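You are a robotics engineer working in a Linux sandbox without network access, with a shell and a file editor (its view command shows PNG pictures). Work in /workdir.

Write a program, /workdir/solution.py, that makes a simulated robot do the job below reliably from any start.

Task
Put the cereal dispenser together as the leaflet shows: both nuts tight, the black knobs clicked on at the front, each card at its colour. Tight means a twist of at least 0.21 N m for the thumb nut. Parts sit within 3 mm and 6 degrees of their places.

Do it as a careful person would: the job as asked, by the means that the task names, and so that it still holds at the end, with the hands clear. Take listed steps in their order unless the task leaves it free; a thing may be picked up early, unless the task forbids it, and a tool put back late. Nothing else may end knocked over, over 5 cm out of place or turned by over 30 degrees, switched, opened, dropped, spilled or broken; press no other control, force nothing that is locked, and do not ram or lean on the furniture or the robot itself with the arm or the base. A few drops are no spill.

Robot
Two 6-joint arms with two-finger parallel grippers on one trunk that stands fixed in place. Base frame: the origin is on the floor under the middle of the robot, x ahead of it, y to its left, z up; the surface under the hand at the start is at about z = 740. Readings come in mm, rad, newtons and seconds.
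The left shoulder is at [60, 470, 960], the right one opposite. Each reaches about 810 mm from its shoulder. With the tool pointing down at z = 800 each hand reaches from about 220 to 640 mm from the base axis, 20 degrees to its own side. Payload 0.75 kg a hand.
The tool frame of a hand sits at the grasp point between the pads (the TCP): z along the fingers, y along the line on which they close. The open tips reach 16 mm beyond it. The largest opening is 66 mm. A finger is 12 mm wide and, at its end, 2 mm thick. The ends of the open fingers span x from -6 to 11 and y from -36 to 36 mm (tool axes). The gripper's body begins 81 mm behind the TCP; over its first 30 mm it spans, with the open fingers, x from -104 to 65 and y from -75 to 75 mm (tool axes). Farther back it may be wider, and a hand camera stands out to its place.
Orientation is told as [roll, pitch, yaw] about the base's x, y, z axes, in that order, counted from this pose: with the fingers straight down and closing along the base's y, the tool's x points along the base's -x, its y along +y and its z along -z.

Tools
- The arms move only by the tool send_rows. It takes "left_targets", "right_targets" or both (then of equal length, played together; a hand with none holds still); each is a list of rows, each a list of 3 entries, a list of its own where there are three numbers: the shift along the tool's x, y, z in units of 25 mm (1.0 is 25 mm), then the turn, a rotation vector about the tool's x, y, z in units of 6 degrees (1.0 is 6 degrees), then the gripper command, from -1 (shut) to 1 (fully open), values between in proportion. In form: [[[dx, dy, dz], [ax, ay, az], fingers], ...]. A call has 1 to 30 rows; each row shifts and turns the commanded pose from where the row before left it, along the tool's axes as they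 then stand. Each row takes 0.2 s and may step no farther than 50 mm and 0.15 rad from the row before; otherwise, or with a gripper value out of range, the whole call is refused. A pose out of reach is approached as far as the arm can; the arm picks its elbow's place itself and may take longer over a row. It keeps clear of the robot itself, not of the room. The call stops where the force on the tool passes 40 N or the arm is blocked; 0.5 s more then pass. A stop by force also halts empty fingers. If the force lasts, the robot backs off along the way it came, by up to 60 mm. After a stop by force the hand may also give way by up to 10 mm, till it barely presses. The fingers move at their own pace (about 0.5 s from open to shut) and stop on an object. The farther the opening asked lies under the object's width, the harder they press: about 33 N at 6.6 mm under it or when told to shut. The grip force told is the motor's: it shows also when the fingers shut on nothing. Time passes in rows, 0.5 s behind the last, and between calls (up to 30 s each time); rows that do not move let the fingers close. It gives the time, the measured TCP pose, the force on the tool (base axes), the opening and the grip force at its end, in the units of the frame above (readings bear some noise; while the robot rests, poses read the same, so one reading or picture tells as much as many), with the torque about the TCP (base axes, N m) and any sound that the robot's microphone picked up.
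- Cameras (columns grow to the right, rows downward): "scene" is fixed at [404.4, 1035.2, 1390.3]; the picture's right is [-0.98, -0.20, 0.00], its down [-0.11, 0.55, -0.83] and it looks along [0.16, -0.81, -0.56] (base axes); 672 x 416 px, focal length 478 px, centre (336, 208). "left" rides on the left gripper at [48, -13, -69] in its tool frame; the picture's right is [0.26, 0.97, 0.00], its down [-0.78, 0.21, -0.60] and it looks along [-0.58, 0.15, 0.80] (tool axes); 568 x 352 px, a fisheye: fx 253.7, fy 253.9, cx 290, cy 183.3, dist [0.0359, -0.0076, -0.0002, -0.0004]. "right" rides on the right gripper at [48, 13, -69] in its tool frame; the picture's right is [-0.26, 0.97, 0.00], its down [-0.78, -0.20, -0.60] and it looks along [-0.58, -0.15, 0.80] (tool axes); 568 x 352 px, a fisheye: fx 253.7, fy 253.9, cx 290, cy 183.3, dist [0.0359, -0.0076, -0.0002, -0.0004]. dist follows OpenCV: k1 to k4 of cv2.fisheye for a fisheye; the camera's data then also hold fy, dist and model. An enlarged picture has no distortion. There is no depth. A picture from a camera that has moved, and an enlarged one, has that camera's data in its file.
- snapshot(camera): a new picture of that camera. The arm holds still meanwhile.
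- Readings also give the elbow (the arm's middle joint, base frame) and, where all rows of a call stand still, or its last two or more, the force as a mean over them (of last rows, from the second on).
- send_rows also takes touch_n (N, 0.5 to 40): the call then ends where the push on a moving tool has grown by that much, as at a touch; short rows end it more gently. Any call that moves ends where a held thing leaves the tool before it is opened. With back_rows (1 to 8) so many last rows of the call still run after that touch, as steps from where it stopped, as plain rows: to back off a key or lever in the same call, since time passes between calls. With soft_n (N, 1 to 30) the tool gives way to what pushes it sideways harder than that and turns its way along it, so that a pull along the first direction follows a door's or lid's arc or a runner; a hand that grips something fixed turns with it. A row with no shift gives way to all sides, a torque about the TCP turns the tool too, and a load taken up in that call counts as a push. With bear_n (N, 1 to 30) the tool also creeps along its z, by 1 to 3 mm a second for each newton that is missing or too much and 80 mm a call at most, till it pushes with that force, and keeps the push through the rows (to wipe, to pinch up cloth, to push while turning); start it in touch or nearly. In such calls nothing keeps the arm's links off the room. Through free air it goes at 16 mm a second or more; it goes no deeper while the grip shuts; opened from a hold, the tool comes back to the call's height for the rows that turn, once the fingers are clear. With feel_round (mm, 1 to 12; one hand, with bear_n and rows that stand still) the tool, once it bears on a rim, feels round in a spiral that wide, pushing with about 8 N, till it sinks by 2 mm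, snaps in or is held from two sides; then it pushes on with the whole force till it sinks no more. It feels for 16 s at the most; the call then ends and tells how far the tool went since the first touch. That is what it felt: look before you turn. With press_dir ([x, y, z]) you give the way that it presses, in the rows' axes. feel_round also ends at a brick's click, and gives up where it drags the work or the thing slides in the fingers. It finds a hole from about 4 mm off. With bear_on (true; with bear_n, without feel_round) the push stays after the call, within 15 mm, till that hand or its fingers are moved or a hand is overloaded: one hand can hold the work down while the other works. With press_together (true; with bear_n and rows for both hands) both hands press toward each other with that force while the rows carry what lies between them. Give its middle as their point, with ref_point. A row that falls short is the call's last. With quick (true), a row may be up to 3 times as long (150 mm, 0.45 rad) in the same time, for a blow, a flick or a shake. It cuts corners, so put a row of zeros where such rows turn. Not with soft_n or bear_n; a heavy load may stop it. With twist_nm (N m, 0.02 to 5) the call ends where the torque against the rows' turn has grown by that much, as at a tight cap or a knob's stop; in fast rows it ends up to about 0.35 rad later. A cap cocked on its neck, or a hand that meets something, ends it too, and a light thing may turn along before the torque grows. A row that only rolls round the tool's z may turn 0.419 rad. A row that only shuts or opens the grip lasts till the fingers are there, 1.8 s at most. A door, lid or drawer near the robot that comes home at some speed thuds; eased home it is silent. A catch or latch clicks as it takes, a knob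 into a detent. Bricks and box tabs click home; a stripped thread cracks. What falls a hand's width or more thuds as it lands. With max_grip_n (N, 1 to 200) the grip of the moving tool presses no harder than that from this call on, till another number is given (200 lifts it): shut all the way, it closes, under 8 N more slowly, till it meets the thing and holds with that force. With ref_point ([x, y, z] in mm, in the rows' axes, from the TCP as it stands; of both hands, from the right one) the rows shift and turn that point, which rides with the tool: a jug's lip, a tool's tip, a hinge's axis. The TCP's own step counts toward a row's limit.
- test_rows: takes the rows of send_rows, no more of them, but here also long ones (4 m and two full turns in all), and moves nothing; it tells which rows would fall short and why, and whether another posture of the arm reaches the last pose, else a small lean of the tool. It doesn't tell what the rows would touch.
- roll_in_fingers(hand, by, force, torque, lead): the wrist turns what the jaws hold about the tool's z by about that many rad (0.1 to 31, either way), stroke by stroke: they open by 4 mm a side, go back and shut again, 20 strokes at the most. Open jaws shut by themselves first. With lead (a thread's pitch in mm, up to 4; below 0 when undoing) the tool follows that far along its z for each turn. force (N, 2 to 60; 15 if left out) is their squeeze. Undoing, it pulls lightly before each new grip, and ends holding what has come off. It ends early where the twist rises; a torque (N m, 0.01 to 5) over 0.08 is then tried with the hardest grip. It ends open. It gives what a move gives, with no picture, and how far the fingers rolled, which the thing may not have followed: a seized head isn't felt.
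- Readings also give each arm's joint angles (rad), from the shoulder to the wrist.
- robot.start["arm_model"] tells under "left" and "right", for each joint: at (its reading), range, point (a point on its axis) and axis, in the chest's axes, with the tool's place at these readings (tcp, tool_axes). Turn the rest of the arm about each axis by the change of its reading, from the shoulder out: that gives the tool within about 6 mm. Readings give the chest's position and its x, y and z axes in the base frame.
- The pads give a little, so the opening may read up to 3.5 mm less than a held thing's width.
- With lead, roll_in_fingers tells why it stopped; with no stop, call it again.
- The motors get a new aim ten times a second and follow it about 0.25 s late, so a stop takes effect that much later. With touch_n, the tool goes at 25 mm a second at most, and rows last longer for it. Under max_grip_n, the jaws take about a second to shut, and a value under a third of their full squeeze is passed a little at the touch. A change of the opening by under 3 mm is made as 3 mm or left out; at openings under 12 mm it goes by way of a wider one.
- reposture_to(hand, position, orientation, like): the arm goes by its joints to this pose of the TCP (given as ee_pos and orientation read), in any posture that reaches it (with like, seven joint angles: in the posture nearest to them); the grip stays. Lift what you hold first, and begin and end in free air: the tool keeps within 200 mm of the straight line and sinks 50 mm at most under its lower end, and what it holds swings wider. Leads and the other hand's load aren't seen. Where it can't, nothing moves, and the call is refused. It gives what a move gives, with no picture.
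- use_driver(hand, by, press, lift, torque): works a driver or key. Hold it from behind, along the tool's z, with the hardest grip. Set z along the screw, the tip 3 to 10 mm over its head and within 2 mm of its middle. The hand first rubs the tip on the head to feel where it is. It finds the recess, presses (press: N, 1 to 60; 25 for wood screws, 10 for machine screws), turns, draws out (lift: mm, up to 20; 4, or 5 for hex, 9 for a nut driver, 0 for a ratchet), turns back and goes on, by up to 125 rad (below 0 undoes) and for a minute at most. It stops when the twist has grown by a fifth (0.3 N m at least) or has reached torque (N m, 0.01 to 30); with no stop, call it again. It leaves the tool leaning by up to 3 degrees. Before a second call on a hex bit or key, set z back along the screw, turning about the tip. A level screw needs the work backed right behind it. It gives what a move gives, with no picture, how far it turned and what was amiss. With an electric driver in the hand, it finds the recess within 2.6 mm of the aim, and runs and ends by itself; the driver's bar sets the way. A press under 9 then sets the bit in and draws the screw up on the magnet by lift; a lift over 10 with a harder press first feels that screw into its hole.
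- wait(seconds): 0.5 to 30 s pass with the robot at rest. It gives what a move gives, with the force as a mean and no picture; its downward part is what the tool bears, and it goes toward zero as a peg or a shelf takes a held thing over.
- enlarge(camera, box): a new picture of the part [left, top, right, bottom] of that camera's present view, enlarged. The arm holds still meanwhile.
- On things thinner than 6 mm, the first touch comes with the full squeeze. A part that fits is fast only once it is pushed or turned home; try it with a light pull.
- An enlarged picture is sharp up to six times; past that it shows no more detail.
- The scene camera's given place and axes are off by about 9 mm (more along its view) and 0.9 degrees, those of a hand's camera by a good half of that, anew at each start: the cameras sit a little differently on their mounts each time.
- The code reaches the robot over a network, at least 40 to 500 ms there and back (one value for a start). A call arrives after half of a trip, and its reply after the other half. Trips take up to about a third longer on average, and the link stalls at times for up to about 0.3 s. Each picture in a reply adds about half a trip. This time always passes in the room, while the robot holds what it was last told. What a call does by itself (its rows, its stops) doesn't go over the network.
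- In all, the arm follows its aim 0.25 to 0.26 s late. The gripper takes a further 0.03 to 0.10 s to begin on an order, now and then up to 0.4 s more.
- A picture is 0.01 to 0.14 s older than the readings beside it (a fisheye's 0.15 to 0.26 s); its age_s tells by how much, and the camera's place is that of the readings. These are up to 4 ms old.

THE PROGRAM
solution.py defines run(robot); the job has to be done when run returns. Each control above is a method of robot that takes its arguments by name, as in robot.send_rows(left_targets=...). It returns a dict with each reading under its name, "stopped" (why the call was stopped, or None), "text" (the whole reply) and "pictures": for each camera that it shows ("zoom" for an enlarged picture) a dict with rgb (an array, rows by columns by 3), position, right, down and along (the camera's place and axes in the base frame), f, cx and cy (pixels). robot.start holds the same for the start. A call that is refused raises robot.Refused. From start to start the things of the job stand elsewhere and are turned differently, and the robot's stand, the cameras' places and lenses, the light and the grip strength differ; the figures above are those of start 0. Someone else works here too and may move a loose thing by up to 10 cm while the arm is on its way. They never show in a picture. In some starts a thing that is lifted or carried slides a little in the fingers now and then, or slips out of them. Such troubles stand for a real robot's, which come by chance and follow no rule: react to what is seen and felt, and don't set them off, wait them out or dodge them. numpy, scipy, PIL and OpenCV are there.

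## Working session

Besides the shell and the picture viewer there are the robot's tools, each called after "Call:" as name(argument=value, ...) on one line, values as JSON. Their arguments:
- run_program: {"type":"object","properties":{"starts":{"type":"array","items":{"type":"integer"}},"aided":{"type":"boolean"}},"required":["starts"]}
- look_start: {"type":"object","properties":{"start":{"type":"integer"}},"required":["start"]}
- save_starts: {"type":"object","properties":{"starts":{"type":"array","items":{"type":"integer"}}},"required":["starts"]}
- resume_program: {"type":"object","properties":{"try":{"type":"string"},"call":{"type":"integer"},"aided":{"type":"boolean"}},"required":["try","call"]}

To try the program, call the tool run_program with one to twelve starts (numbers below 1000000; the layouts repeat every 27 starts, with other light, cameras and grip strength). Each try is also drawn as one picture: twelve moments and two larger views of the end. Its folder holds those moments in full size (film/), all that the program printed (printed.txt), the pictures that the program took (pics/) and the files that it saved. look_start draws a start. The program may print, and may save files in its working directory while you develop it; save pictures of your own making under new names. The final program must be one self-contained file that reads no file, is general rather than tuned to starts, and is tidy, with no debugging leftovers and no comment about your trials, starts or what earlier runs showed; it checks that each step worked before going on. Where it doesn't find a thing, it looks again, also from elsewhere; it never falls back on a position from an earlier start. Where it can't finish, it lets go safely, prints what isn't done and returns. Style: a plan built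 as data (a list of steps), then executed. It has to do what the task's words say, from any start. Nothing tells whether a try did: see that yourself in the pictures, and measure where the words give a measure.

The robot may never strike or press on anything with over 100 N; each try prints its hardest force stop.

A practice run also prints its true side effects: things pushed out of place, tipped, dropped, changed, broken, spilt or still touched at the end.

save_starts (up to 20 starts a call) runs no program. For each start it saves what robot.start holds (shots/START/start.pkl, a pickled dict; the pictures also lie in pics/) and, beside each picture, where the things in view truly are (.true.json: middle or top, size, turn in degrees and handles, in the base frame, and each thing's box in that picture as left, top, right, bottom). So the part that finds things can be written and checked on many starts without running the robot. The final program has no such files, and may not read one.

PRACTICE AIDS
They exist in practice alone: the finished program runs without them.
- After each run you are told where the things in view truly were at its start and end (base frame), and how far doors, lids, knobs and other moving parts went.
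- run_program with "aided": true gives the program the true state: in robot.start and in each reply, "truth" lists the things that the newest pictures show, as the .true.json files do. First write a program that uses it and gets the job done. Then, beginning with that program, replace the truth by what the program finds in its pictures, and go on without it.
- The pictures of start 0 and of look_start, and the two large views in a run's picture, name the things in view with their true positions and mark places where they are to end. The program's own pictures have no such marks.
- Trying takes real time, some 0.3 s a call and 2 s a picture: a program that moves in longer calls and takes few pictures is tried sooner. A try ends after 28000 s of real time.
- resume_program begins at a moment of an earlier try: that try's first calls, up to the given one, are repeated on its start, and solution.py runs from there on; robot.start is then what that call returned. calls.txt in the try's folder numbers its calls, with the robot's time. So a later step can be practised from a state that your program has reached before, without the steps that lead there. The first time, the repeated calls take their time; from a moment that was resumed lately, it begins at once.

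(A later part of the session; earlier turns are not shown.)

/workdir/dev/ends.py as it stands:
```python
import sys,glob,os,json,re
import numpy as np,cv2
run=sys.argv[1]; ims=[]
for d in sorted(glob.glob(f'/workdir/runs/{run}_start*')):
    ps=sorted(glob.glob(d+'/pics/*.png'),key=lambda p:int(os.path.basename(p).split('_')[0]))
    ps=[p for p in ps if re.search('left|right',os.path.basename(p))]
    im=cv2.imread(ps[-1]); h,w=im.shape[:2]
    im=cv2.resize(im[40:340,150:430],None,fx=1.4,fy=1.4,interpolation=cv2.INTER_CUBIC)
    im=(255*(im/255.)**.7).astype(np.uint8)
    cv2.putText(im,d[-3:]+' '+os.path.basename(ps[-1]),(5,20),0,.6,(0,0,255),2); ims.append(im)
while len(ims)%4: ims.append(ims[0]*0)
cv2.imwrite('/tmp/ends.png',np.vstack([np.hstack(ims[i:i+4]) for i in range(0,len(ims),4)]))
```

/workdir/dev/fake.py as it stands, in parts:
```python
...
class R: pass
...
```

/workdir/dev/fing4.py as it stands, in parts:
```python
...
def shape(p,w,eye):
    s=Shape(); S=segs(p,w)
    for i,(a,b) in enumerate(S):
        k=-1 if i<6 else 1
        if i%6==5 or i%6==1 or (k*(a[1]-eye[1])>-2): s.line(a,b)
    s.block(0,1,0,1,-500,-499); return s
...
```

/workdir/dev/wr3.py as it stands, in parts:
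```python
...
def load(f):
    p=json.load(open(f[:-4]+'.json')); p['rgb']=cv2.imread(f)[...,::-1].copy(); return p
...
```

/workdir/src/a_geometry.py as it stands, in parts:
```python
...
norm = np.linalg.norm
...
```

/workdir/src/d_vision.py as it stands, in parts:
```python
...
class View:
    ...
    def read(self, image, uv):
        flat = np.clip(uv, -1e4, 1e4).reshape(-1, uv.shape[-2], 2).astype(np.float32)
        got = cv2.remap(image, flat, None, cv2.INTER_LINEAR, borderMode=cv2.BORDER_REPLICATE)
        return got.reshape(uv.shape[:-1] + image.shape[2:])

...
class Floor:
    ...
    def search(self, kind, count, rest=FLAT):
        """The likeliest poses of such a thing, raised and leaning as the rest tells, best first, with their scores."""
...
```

View /tmp/ends.png

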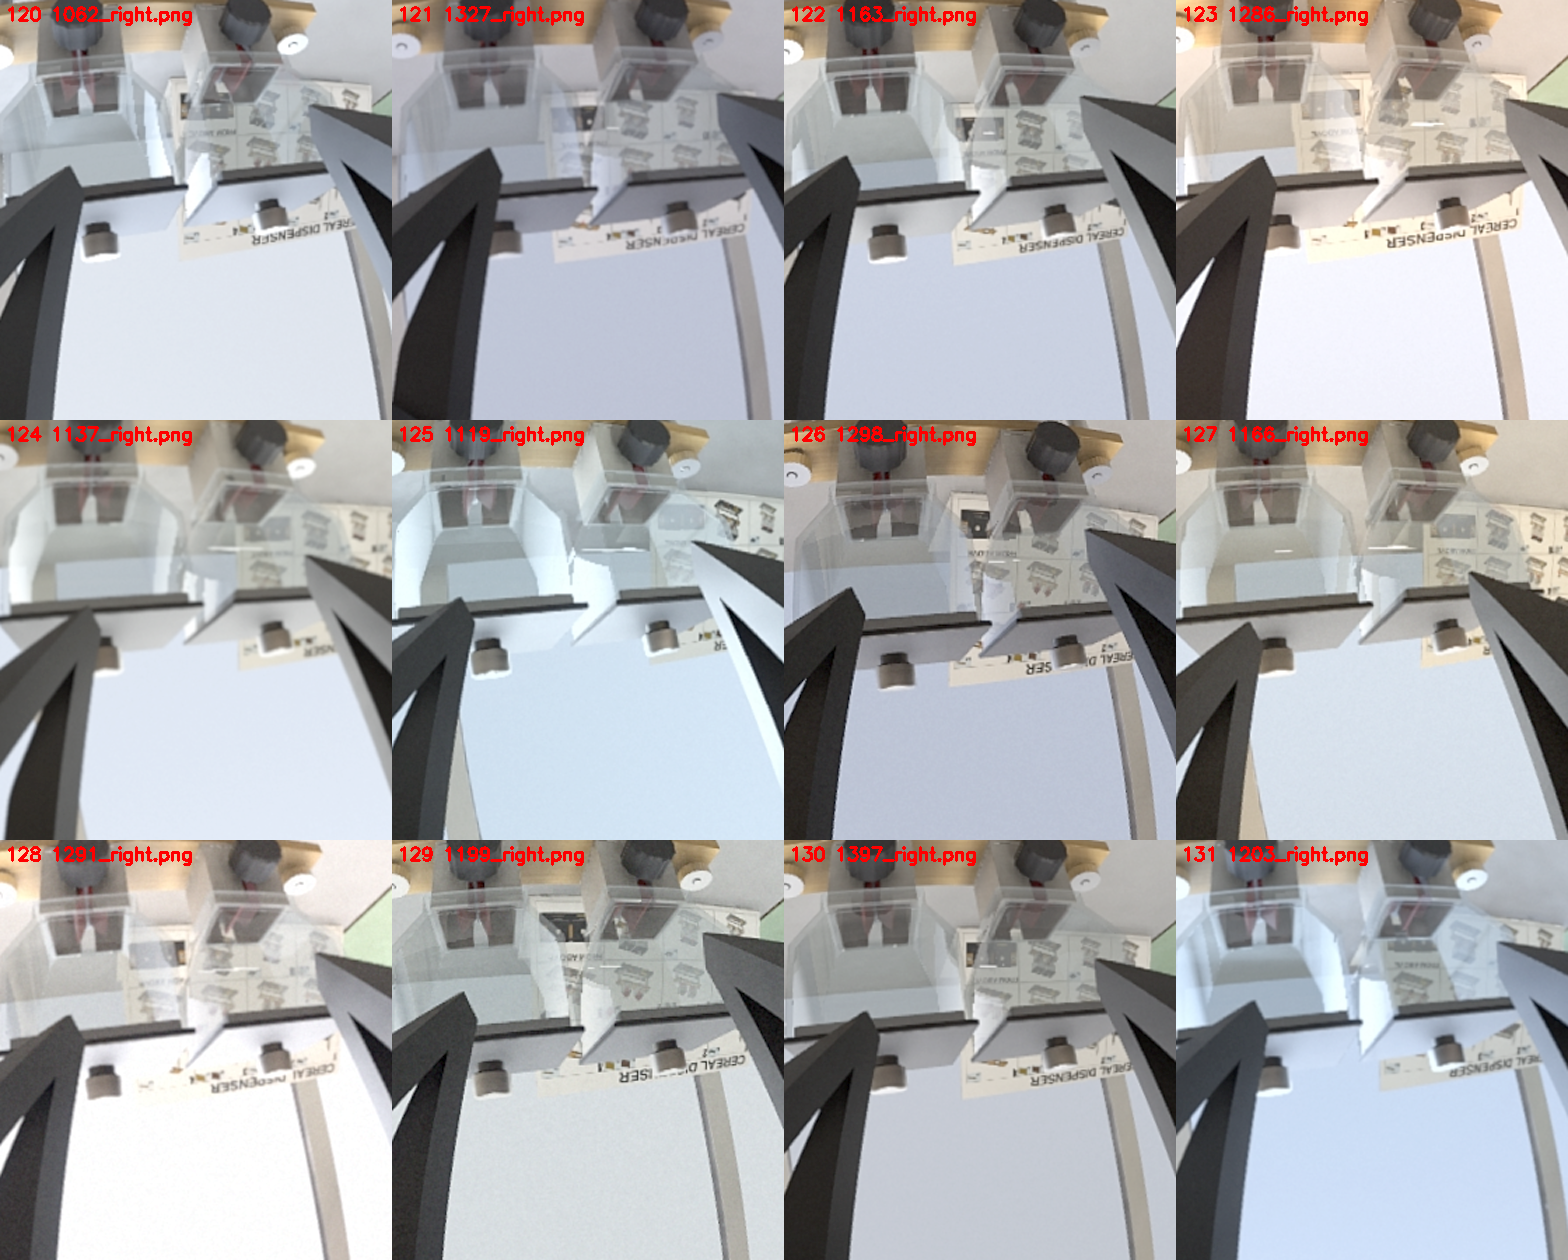

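```bash
cd /workdir && sed -i 's/im\[40:340,150:430\],None,fx=1.4,fy=1.4/im[0:215,130:410][::-1,::-1].copy(),None,fx=1.4,fy=1.4/' dev/ends.py && python3 dev/ends.py 057; grep -l -i "card" dev/*.py | head -20; python3 - <<'E'
import glob,os,json,numpy as np,cv2
ims=[]
for d in sorted(glob.glob('/workdir/runs/057_start*')):
    ps=sorted(glob.glob(d+'/pics/*.png'),key=lambda p:int(os.path.basename(p).split('_')[0]))
    im=cv2.imread(ps[-3]); im=cv2.resize(im,(520,322),interpolation=cv2.INTER_AREA)[:,100:420]
    cv2.putText(im,d[-3:],(5,20),0,.6,(0,0,255),2); ims.append(im)
cv2.imwrite('/tmp/e2.png',np.vstack([np.hstack(ims[i:i+4]) for i in range(0,12,4)]))
E
```

```text
dev/carry.py
dev/fake.py
dev/fakefrom.py
dev/fd.py
dev/fv.py
dev/lay.py
dev/lowered.py
dev/measure.py
dev/remodel.py
dev/slip.py
dev/solution_051.py
dev/solution_057.py
dev/t1.py
```

View /tmp/ends.png

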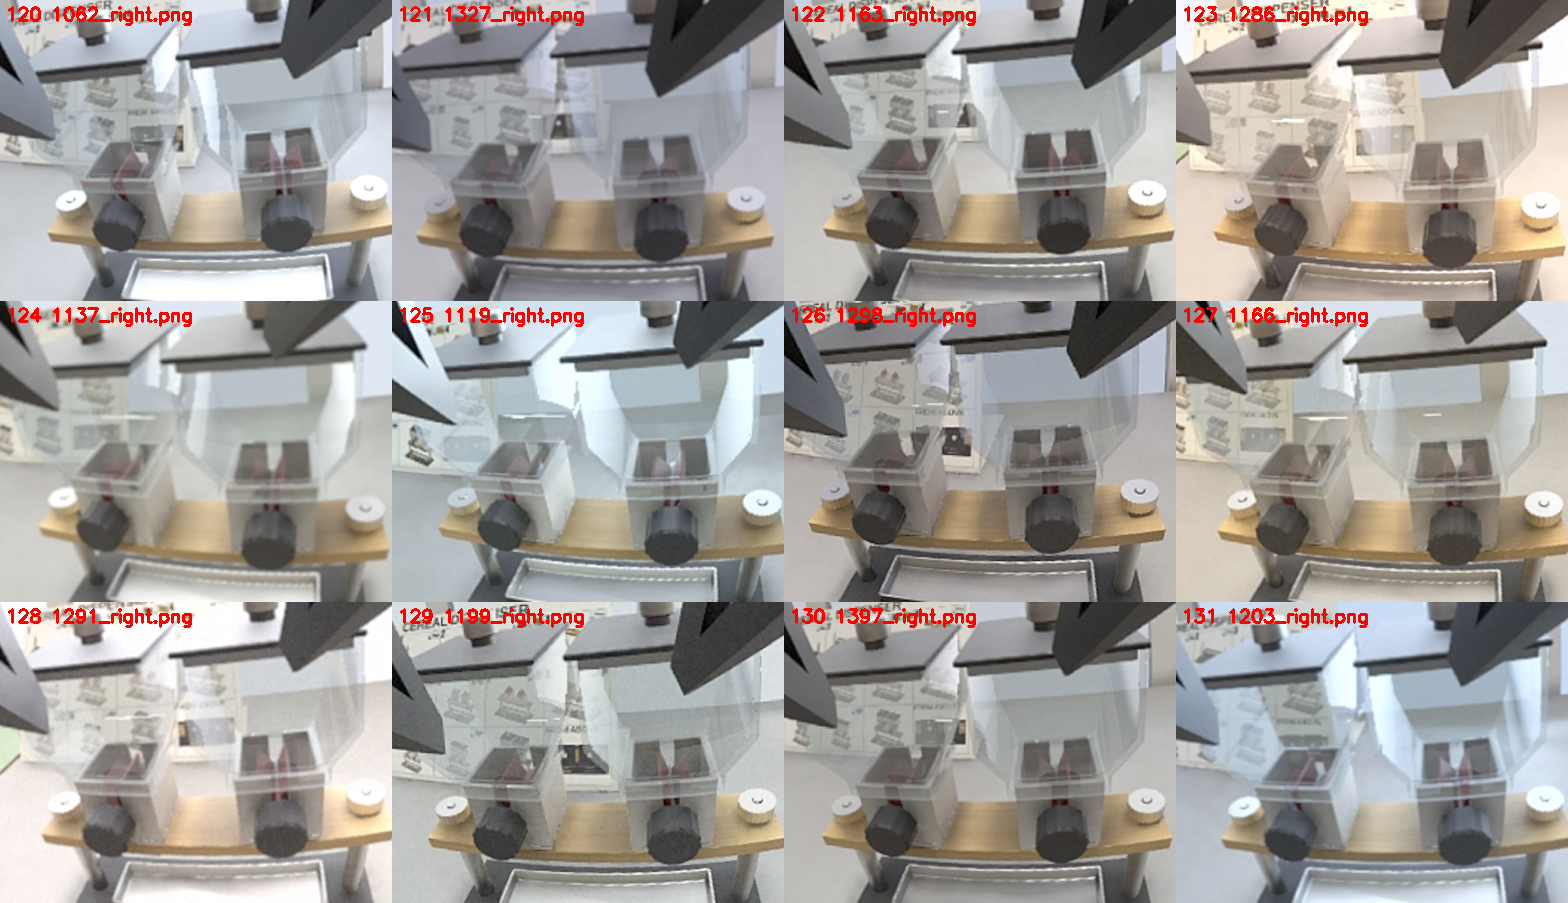

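```bash
cd /workdir && cat dev/fv.py | head -30; cat > dev/cards.py <<'E'
import sys,glob,os,json,re
import numpy as np,cv2
run=sys.argv[1]; ims=[]
for d in sorted(glob.glob(f'/workdir/runs/{run}_start*')):
    ps=sorted(glob.glob(d+'/pics/*.png'),key=lambda p:int(os.path.basename(p).split('_')[0]))
    ps=[p for p in ps[int(len(ps)*.55):] if re.search('left|right',os.path.basename(p))]
    best=None
    Y,Z=np.meshgrid(np.linspace(150,-150,390),np.linspace(830,715,150)); P=np.stack([Y*0+365,Y,Z],-1)
    for p in ps:
        try: j=json.load(open(p[:-4]+'.json'))
        except Exception: continue
        c=np.array(j['position']); R=np.array([j['right'],j['down'],j['along']])
        def proj(P):
            q=(P-c)@R.T; r=np.hypot(q[...,0],q[...,1]); t=np.arctan2(r,q[...,2]); k=j['dist']; t=t*(1+k[0]*t*t+k[1]*t**4)
            return j['cx']+j['f']*t*q[...,0]/r, j['cy']+j['f']*t*q[...,1]/r
        u,v=proj(np.array([[355,y,z] for y in(-95,95) for z in(740,790)]))
        if c[0]<300 and (u>30).all() and (u<540).all() and (v>3).all() and (v<165).all():
            s=np.linalg.norm(c-[365,0,760])
            if best is None or s<best[0]: best=s,p,proj(P)
    if best is None: ims.append(np.zeros((150,390,3),np.uint8)); continue
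    im=cv2.remap(cv2.imread(best[1]),*[a.astype(np.float32) for a in best[2]],cv2.INTER_CUBIC); im=(255*(im/255.)**.7).astype(np.uint8)
    cv2.putText(im,d[-3:]+' '+os.path.basename(best[1]),(5,20),0,.6,(0,0,255),2); ims.append(im)
while len(ims)%4: ims.append(ims[0]*0)
cv2.imwrite('/tmp/cards.png',np.vstack([np.hstack(ims[i:i+4]) for i in range(0,len(ims),4)]))
E
python3 dev/cards.py 057
```

```text
from fake import *
import fake
def draw2(w,label=''):
    im=np.full((330,560,3),255,np.uint8); k=.4; P=lambda p:np.array([280-p[:,1]*k,330-(p[:,0]-120)*k]).T.astype(np.int32)
    for a in w.arms:
        for r in (250,600): cv2.circle(im,tuple(P(a.shoulder[None])[0]),int(r*k),(220,220,255))
    for t in w.things:
        cv2.polylines(im,[P(t.footprint)],True,{STAND:(0,0,0),WHEEL:(255,0,0),CHUTE:(0,160,0),HOPPER:(0,128,255),KNOB:(255,0,255),LID:(100,100,100)}.get(t.kind,(160,100,0)),1)
        if t.kind is STAND: cv2.polylines(im,[P(apply(t.T,[(0,0,0),(0,-65,0)]))],False,(0,0,0),2)
    cv2.polylines(im,[P(w.table)],True,(200,200,200)); cv2.polylines(im,[P(STAND.footprint(on_table(*HOME)))],True,(255,200,200))
    cv2.putText(im,label,(5,20),0,.5,(0,0,0)); return im
if __name__=='__main__':
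    lib.note=lambda *a,**k:None; ims=[]
    for s in map(int,sys.argv[1:]):
        w=world(s,100*SEED); ims.append(draw2(w,str(s))); res='ok'
        try:
            bring_stand(w); w.cards=dict(zip((-1,1),w.of(CARD)[::1 if SEED%2 else -1]))
            for step in PLAN[2:]:
                if step.action is not match_cards: step.action(w,*step.details)
        except Trouble as e: res=str(e)
        ims.append(draw2(w,res))
    tile(ims,'/tmp/a.png',4 if len(ims)>6 else 2,scale=.85 if len(ims)>6 else 1)
```

View /tmp/cards.png

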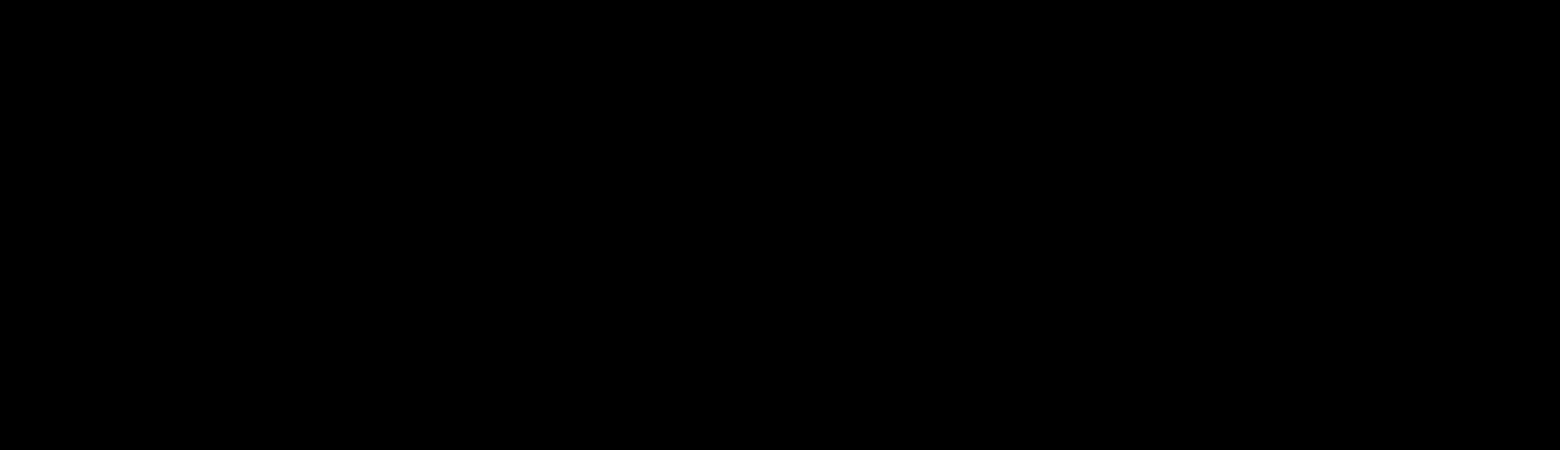

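```bash
cd /workdir && ls runs/057_start120/pics | sort -n | tail -6; ls runs/057_start120/pics | wc -l; cat runs/057_start120/pics/1062_right.json; echo; ls runs/057_start120/pics | sort -n | grep png | tr '\n' ' ' | cut -c1-1500; cat runs/057_start120/printed.txt
```

```text
1060_zoom.json
1060_zoom.png
1061_left.json
1061_left.png
1062_right.json
1062_right.png
610
{"position": [235.1, -70.2, 1068.3], "right": [-0.2804, 0.9344, 0.2197], "down": [0.3181, -0.1255, 0.9397], "along": [0.9057, 0.3333, -0.262], "f": 253.7, "cx": 290.0, "cy": 183.3, "fy": 253.9, "dist": [0.0359, -0.0076, -0.0002, -0.0004], "model": "fisheye", "age_s": 0.192}
000_left.png 000_right.png 000_scene.png 004_scene.png 005_zoom.png 006_zoom.png 007_zoom.png 008_zoom.png 009_zoom.png 010_zoom.png 013_left.png 014_zoom.png 017_left.png 019_left.png 022_left.png 024_left.png 028_left.png 032_zoom.png 035_right.png 036_zoom.png 039_right.png 041_right.png 044_right.png 046_right.png 050_right.png 054_zoom.png 057_left.png 058_left.png 069_left.png 080_right.png 081_zoom.png 085_left.png 086_left.png 094_left.png 097_left.png 103_left.png 106_left.png 107_zoom.png 112_left.png 115_left.png 120_zoom.png 124_left.png 125_left.png 137_zoom.png 138_left.png 141_right.png 142_right.png 143_zoom.png 158_zoom.png 159_right.png 163_left.png 164_left.png 171_left.png 176_left.png 177_zoom.png 178_zoom.png 180_left.png 181_zoom.png 182_zoom.png 187_left.png 188_zoom.png 189_zoom.png 192_left.png 193_zoom.png 194_zoom.png 196_zoom.png 197_zoom.png 198_zoom.png 202_zoom.png 203_zoom.png 206_right.png 207_zoom.png 208_zoom.png 218_zoom.png 224_zoom.png 225_zoom.png 226_zoom.png 228_right.png 229_zoom.png 230_zoom.png 241_right.png 242_zoom.png 243_zoom.png 246_zoom.png 247_zoom.png 248_zoom.png 250_right.png 251_zoom.png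 260_zoom.png 263_zoom.png 264_zoom.png 265_zoom.png 267_right.png 268_zoom.png 269_zoom.png 276_right.png 277_zoom.png 280_zoom.png 281_zoom.png 282_zoom.png 284_left.png 285_left.png 286_zoom.png 294_left.png 295_zoom.png 299_left.png 300_zoom.png 301_right.png 303_left.png 304_zoom.png 305_right.png 313_left.png 314_zoom.png 315_right.
stand within reach: the left arm stopped: stopped in row 6 (left hand): the held thing left the tool; the commanded pose is now the measured one
A thumb nut is tight with 0.31 N m.
A thumb nut is tight with 0.35 N m.
The cereal dispenser is put together.
```

```bash
cd /workdir && cat > dev/cards.py <<'E'
import sys,glob,os,json,re
import numpy as np,cv2
run=sys.argv[1]; ims=[]
for d in sorted(glob.glob(f'/workdir/runs/{run}_start*')):
    ps=sorted(glob.glob(d+'/pics/*.png'),key=lambda p:int(os.path.basename(p).split('_')[0]))
    ps=ps[int(len(ps)*.5):]
    pair=[]
    for y0 in (58,-58):
        best=None
        Y,Z=np.meshgrid(np.linspace(y0+75,y0-75,195),np.linspace(830,715,150)); P=np.stack([Y*0+365,Y,Z],-1)
        for p in ps:
            try: j=json.load(open(p[:-4]+'.json'))
            except Exception: continue
            if 'dist' not in j or 'zoom' in p: continue
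            c=np.array(j['position']); R=np.array([j['right'],j['down'],j['along']])
            def proj(P):
                q=(P-c)@R.T; r=np.hypot(q[...,0],q[...,1]); t=np.arctan2(r,q[...,2]); k=j['dist']; t=t*(1+k[0]*t*t+k[1]*t**4)
                return j['cx']+j['f']*t*q[...,0]/r, j['cy']+j['f']*t*q[...,1]/r
            u,v=proj(np.array([[352,y0+y,z] for y in(-25,25) for z in(738,790)]))
            if c[0]<320 and (u>30).all() and (u<540).all() and (v>0).all() and (v<175).all():
                d_=c-[355,y0,750]; s=np.linalg.norm(d_)**2/-d_[0]
                if best is None or s<best[0]: best=s,p,proj(P)
        if best is None: pair.append(np.zeros((150,195,3),np.uint8)); continue
        im=cv2.remap(cv2.imread(best[1]),*[a.astype(np.float32) for a in best[2]],cv2.INTER_CUBIC); im=(255*(im/255.)**.7).astype(np.uint8)
        cv2.putText(im,d[-3:]+' '+os.path.basename(best[1])[:-4],(5,15),0,.5,(0,0,255),1); pair.append(im)
    ims.append(np.hstack(pair+[np.full((150,6,3),255,np.uint8)]))
while len(ims)%4: ims.append(ims[0]*0)
cv2.imwrite('/tmp/cards.png',np.vstack([np.hstack(ims[i:i+4]) for i in range(0,len(ims),4)]))
E
python3 dev/cards.py 057
```

```text
(no output)
```

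View /tmp/cards.png

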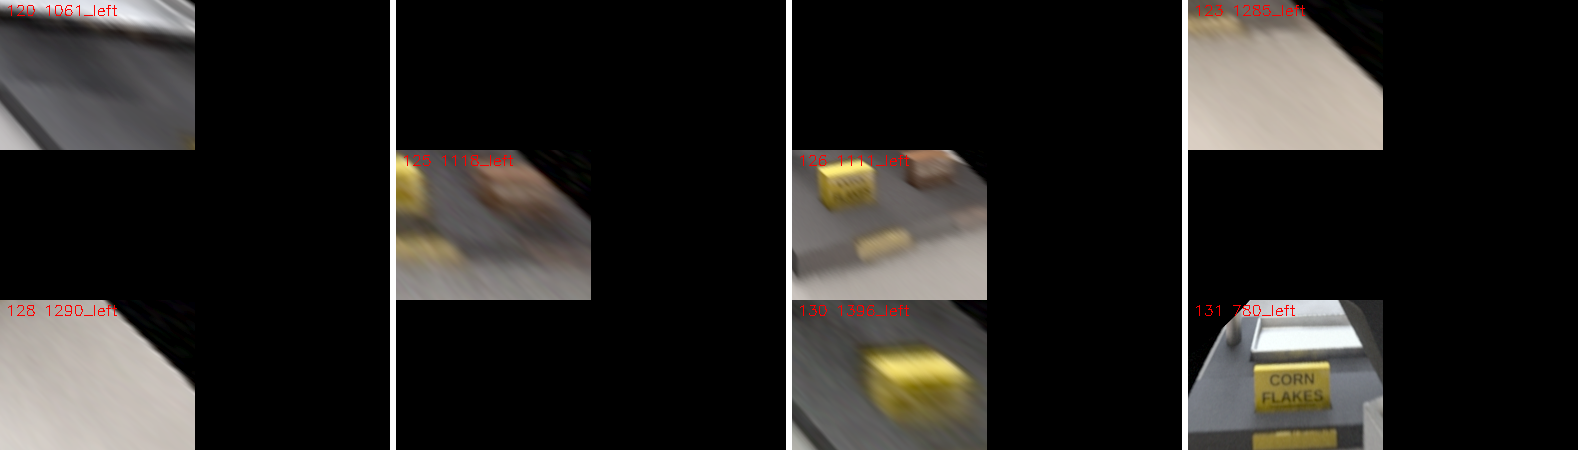

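```bash
cd /workdir && cat > dev/cards.py <<'E'
import sys,glob,os,json,re
import numpy as np,cv2
run=sys.argv[1]; ims=[]
for d in sorted(glob.glob(f'/workdir/runs/{run}_start*')):
    ps=sorted(glob.glob(d+'/pics/*.png'),key=lambda p:int(os.path.basename(p).split('_')[0]))
    best=None
    for p in ps:
        try: j=json.load(open(p[:-4]+'.json'))
        except Exception: continue
        c=np.array(j['position']); R=np.array([j['right'],j['down'],j['along']])
        if 'zoom' not in p or c[0]>300 or c[1]>800: continue
        im=cv2.imread(p); ray=np.array([(im.shape[1]/2-j['cx'])/j['f'],(im.shape[0]/2-j['cy'])/j['f'],1])@R
        hit=c+ray*(775-c[2])/ray[2]
        if ray[2]<0 and abs(hit[0]-370)<70 and abs(hit[1])<140 and np.linalg.norm(hit-c)>200: best=p
    im=cv2.imread(best); j=json.load(open(best[:-4]+'.json'))
    if j['down'][2]>0: im=im[::-1,::-1]
    im=cv2.resize(im,(260,260),interpolation=cv2.INTER_AREA); im=(255*(im/255.)**.7).astype(np.uint8)
    cv2.putText(im,d[-3:]+' '+os.path.basename(best)[:-4],(5,15),0,.5,(0,0,255),1); ims.append(im)
while len(ims)%6: ims.append(ims[0]*0)
cv2.imwrite('/tmp/cards.png',np.vstack([np.hstack(ims[i:i+6]) for i in range(0,len(ims),6)]))
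E
python3 dev/cards.py 057
```

```text
(no output)
```

View /tmp/cards.png

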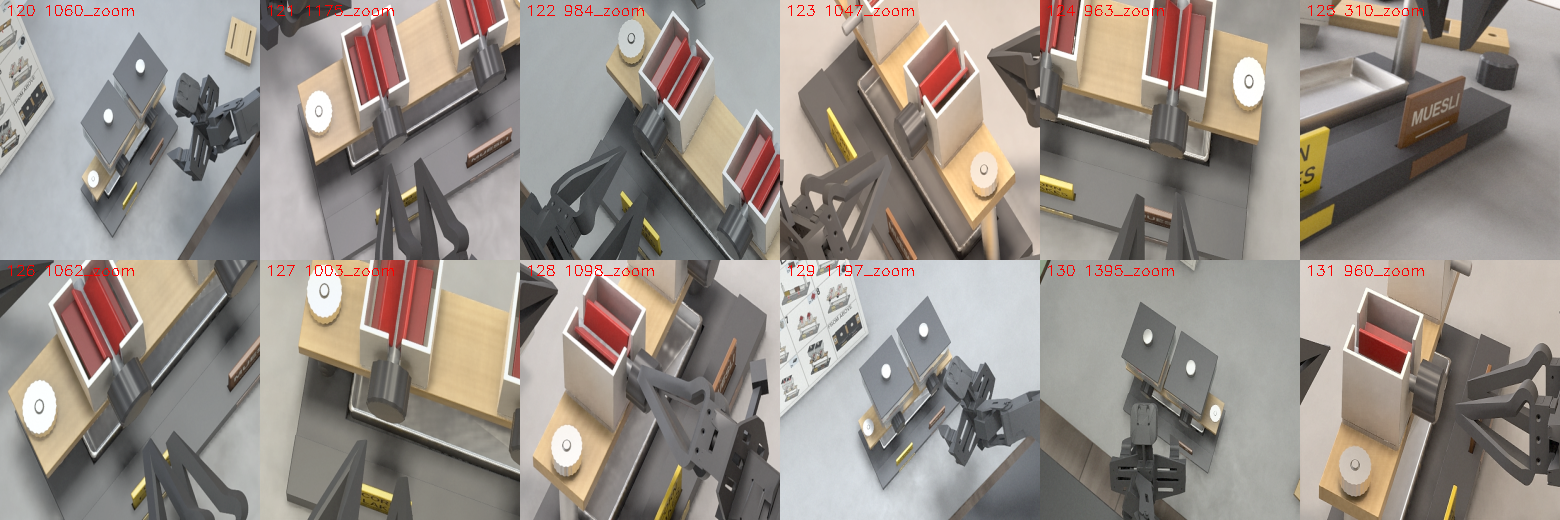

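```bash
cd /workdir && python3 - <<'E'
import re
s=open('dev/cards.py').read()
s=s.replace("if ray[2]<0 and abs(hit[0]-370)<70 and abs(hit[1])<140 and np.linalg.norm(hit-c)>200: best=p","""hsv=cv2.cvtColor(im,cv2.COLOR_BGR2HSV); m=((hsv[...,0]>21)&(hsv[...,0]<36)&(hsv[...,1]>125)&(hsv[...,2]>70)).astype(np.uint8)
        a=np.sort(cv2.connectedComponentsWithStats(cv2.morphologyEx(m,cv2.MORPH_CLOSE,np.ones((5,5))))[2][1:,4])
        if ray[2]<0 and abs(hit[0]-390)<110 and abs(hit[1])<160 and c[2]<1050 and len(a)>1 and a[-2]>top: best,top=p,a[-2]""").replace("    best=None","    best=None; top=0")
open('dev/cards.py','w').write(s)
E
python3 dev/cards.py 057
```

```text
(no output)
```

View /tmp/cards.png

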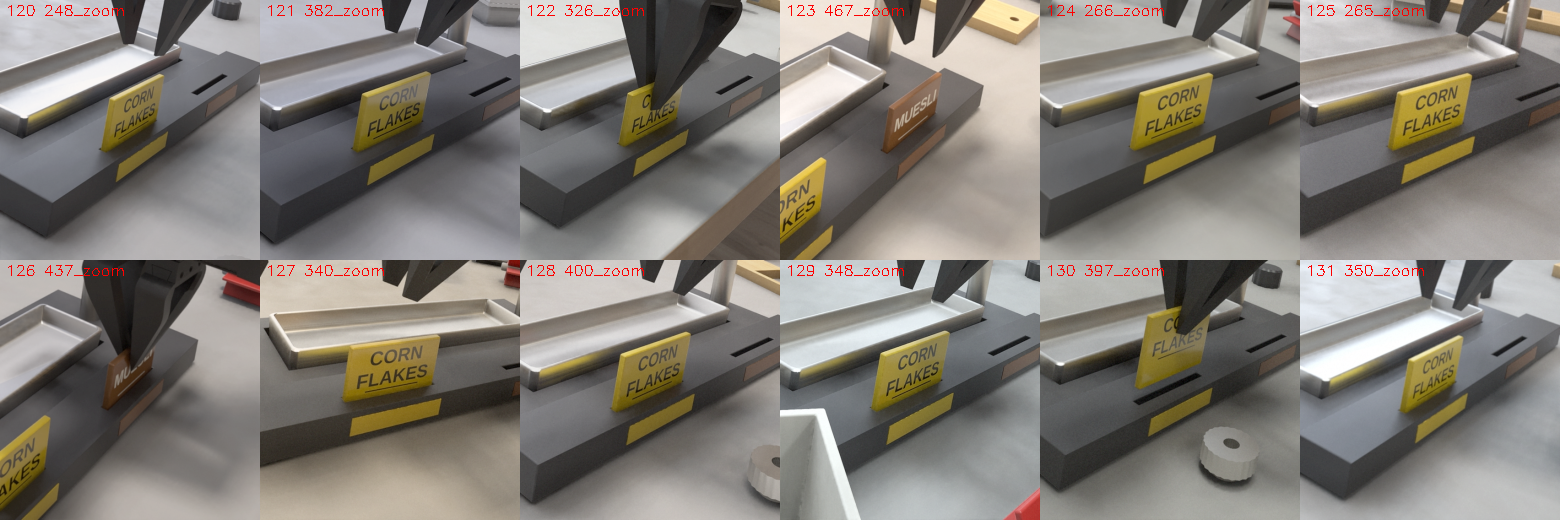

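```bash
cd /workdir && cat dev/harness.py dev/slip.py dev/stub.py; ls runs/054_start111/*.pkl runs/054_start114/*.pkl runs/054_start117/*.pkl runs/054_start118/*.pkl | grep drop
```

```text
from lib import *
import lib,io,traceback
class Counter:
    def __init__(s,robot,n0=0): s._r=robot; s.start=robot.start; s.Refused=robot.Refused; s.n=n0; s.t=0; s.truth=None
    def __getattr__(s,k):
        f=getattr(s._r,k)
        def g(**kw):
            r=f(**kw); s.n+=1; s.t=r.get('time',s.t)
            if r.get('truth'): s.truth=r['truth']
            if 'out of reach' in r['text']: note('SHORT',[l for l in r['text'].split('\n') if 'out of reach' in l])
            if r.get('stopped') or k=='roll_in_fingers' or 'ound' in r['text'].split('\n')[0]: note('CALL',k,r.get('stopped'),'|',' '.join(l for l in r['text'].split('\n') if not l.startswith(('left_','right_','chest','time')))[:300])
            if r.get('heard'): note('SOUND',k,repr(r['heard']))
            return r
        return g
KINDS={k:v for k,v in vars(lib).items() if isinstance(v,Kind)}
KINDS.update({f'TOPPLED{i}':k for i,k in enumerate(TOPPLED)})
class P(pickle.Pickler):
    def persistent_id(s,o):
        if isinstance(o,Counter): return 'robot'
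        if isinstance(o,Kind): return next((k for k,v in KINDS.items() if v is o),None)
def save(w,name):
    P(open(name,'wb')).dump((w,w.robot.start))
def restore(name,robot):
    class U(pickle.Unpickler):
        def persistent_load(s,i): return robot if i=='robot' else KINDS[i]
    w,start=U(open(name,'rb')).load(); robot.start=start
    return w
def begin(robot,resume=None,n0=0):
    c=Counter(robot,n0); lib.DEV['robot']=c; lib.DEV['log']=open('log.txt','w',buffering=1)
    if resume: return restore(resume,c)
    c.start={k:v for k,v in robot.start.items()}
    return World(c)
import re
def brief(w): return ' '.join(f'{t.kind.name[:3]}{np.r_[t.T[:3,3]-[0,0,740],yaw_of(t.T)/DEG].round().astype(int).tolist()}'.replace(' ','') for t in w.things)
def drive(robot,upto=None,frm=None,after=None):
    """frm=(run, index of the last step done)"""
    start=re.search(r'start(\d+)',os.getcwd()).group(1); first=0
    if frm:
        f=glob.glob(f'/workdir/runs/{frm[0]:03d}_start{start}*/state_{frm[1]}_*.pkl')[0]; first=frm[1]+1
        w=begin(robot,f,int(f.rsplit('_',1)[1][:-4]))
    else: w=begin(robot)
    try:
        for k,step in list(enumerate(lib.PLAN))[first:upto]:
            note('STEP',k,step.name)
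            if not perform(w,step): note('FAILED',k,step.name); break
            save(w,f'state_{k}_{w.robot.n}.pkl')
            if k<2: note(brief(w))
        else:
            if after: after(w)
    except Exception: note('ERROR',traceback.format_exc())
    note('END',brief(w))
    if w.robot.truth: final(w)
    return w
def _case(w,things,views):
    for v in views:
        a=v.camera.parent
        if a and v.fisheye:
            d=apart(v.told,a.reading@w.mounts[a.side])
            if d[0]>.4: note('CREEP',a.side,round(d[0],2),round(d[1]*57,2),v.picture.get('age_s'))
    if not os.path.exists('/workdir/dev/KEEP'): return
    V=[(dict(v.picture,rgb=cv2.imencode('.jpg',v.rgb,[cv2.IMWRITE_JPEG_QUALITY,98,cv2.IMWRITE_JPEG_SAMPLING_FACTOR,cv2.IMWRITE_JPEG_SAMPLING_FACTOR_444])[1],extra=(v.q,v.stray,v.blinds)),v.camera.parent) for v in views]
    P(open(f'case_{w.robot.n:04d}.pkl','wb')).dump((w,things,V))
lib.DEV['case']=_case
def case(f):
    class U(pickle.Unpickler):
        def persistent_load(s,i): return None if i=='robot' else KINDS[i]
    w,things,V=U(open(f,'rb')).load()
    views=[w.view(dict(p,rgb=cv2.imdecode(p['rgb'],1)),a) for p,a in V]
    for v,(p,a) in zip(views,V):
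        if 'extra' in p: v.q,v.stray,v.blinds=p['extra']
        elif a:
            ms=[m for m in moves(f.split('/')[-2]) if m['side']==a.side and m['n']<=int(f[-8:-4])][-4:]
            v.q=min(ms,key=lambda m:norm((a.links(m['q'])[0]@w.mounts[a.side])[:3,3]-v.told[:3,3]))['q']
        w.recall(v)
    return w,things,views
_send=Arm.send
def _logged(s,rows,**o):
    q0=s.q; aim=s.aim; r=_send(s,rows,**o)
    pickle.dump(dict(n=s.robot.n,side=s.side,rows=len(rows),q0=q0,q=s.q,aim=aim,goal=s.goal,way=s.way.copy(),edges=s.edges.copy(),force=s.force,torque=s.reply[s.side+'_torque'],held=s.held and s.held.kind.name,by=[f.name for f in traceback.extract_stack()[-6:-1]],stopped=r,o=o),open('moves.pkl','ab'))
    return r
Arm.send=_logged
def moves(d):
    f=open(f'/workdir/runs/{d}/moves.pkl','rb'); out=[]
    while True:
        try: out.append(pickle.load(f))
        except EOFError: return out
F=np.array([1,1,1,57,57,57])
def retry(w,fn):
    out=[]
    assert perform(w,Step('x',lambda w:out.append(fn())))
    return out[0]
def state(robot,run,k):
    start=re.search(r'start(\d+)',os.getcwd()).group(1)
    f=glob.glob(f'/workdir/runs/{run:03d}_start{start}*/state_{k}_*.pkl')[0]
    return begin(robot,f,int(f.rsplit('_',1)[1][:-4]))
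def truth(w,*names): note('truth',*[(t['name'],t['centre'],t['yaw'],t['tilt'],t['foot_top_z']) for t in w.robot.truth or [] if any(n in t['name'] for n in names)])

def final(w):
    T=[]
    for cam in ('left','right','scene'):
        w.robot.snapshot(camera=cam); T+=[t for t in w.robot.truth if not any(t['name']==u['name'] and t['centre']==u['centre'] for u in T)]
    for box in ([250,150,450,300],):
        w.robot.enlarge(camera='scene',box=box); T+=[t for t in w.robot.truth if not any(t['name']==u['name'] and t['centre']==u['centre'] for u in T)]
    st=next(t for t in T if 'stand' in t['name']); R=rz(st['yaw']*DEG)
    note('FINAL',*[f"{t['name'].split()[-1]}{((np.array(t['centre'])-[*st['centre'][:2],740])@R).round().astype(int).tolist()}{int((t['yaw']-st['yaw']+45)%90-45)}/{t['tilt']}".replace(' ','') for t in sorted(T,key=lambda t:t['name']) if t is not st])
"""Practice only: lets carried parts go in mid-carry, to exercise the recovery."""
from harness import *
NM={'nut':'thumb nut','knob':'wheel knob','chute':'cereal chute','hopper':'cereal hopper','lid':'hopper lid','wheel':'paddle wheel','pan':'crumb pan','bridge':'bridge board','card':'name card'}
def inject(names,seed,lo=4,hi=14):
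    rng=np.random.default_rng(seed); plain=lib.move
    def move(arm,path,speed,**how):
        t=arm.held
        if not (t and path is not None and speed==150 and t.kind.name in names and not getattr(t,'dropped',0) and any(f.name in('bring_over',) for f in traceback.extract_stack())): return plain(arm,path,speed,**how)
        qs=arm.paced(np.array([arm.q,*path]),speed)
        if len(qs)<lo+5: return plain(arm,path,speed,**how)
        k=int(rng.integers(lo,min(hi,len(qs)-4)+1)); t.dropped=1
        rows=arm.rows
        arm.paced=lambda *a:qs[:k+1]
        arm.rows=lambda *a:[[r[0],r[1],1.0 if i>=k else r[2]] for i,r in enumerate(rows(*a))]
        arm.follow(qs[:k+1],speed,learn=False)
        del arm.paced,arm.rows
        arm.read(arm.robot.wait(seconds=2)); arm.grip(0); p=t.middle; r=arm.robot
        r.snapshot(camera=arm.side); T=list(r.truth); r.snapshot(camera='scene'); T+=r.truth
        u=min((u for u in T if u['name']==NM[t.kind.name]),key=lambda u:norm(np.array(u['centre'][:2])-p[:2]),default=None)
        note('DROP',t.kind.name,f'row {k}/{len(qs)} from',p.round(),'to',u and (u['centre'],u['yaw'],u['tilt'],u['foot_top_z']))
        raise Trouble('dropped')
    lib.move=move
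def campaign(robot,names):
    s=int(re.search(r'start(\d+)',os.getcwd()).group(1))
    inject(names,s); lib.print=lambda *a:note('SAY',*a)
    w=begin(robot)
    try:
        for k,step in enumerate(lib.PLAN[:-1]):
            if 'tight' in step.name: continue
            note('STEP',k,step.name); last=None; said=[]
            for _ in range(8):
                try:
                    if last: recover(w,last)
                    step.action(w,*step.details); last=None; break
                except (Trouble,w.robot.Refused) as e:
                    note('SAY',step.name,e); last=e; said.append(str(e))
                    if str(e)=='dropped': save(w,f'drop_{k}_{w.robot.n}.pkl')
                    if 'not found again' in str(e) or said.count(str(e))>2: break
            if last:
                note('FAILED',k,step.name); save(w,f'fail_{k}_{w.robot.n}.pkl')
                bad=[t for t in w.things if getattr(t,'dropped',0) and not t.done]
                if not bad or bad[0].kind.name not in ('nut','knob','pan','lid'): break
                empty_hands(w); w.things.remove(bad[0])
            save(w,f'state_{k}_{w.robot.n}.pkl')
    except Exception: note('ERROR',traceback.format_exc())
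    note('END',brief(w))
import sys
sys.path.insert(0,'/workdir/dev')
from harness import *
def run(robot):
    drive(robot)
runs/054_start111/drop_13_577.pkl
runs/054_start111/drop_14_642.pkl
runs/054_start111/drop_15_706.pkl
runs/054_start111/drop_16_821.pkl
runs/054_start111/drop_17_863.pkl
runs/054_start111/drop_2_228.pkl
runs/054_start111/drop_7_410.pkl
runs/054_start111/drop_8_462.pkl
runs/054_start114/drop_13_577.pkl
runs/054_start114/drop_14_681.pkl
runs/054_start114/drop_15_746.pkl
runs/054_start114/drop_16_893.pkl
runs/054_start114/drop_17_981.pkl
runs/054_start114/drop_18_1064.pkl
runs/054_start114/drop_2_192.pkl
runs/054_start114/drop_7_398.pkl
runs/054_start114/drop_8_473.pkl
runs/054_start117/drop_13_798.pkl
runs/054_start117/drop_14_873.pkl
runs/054_start117/drop_15_932.pkl
runs/054_start117/drop_16_1112.pkl
runs/054_start117/drop_17_1260.pkl
runs/054_start117/drop_2_245.pkl
runs/054_start117/drop_7_424.pkl
runs/054_start117/drop_8_531.pkl
```

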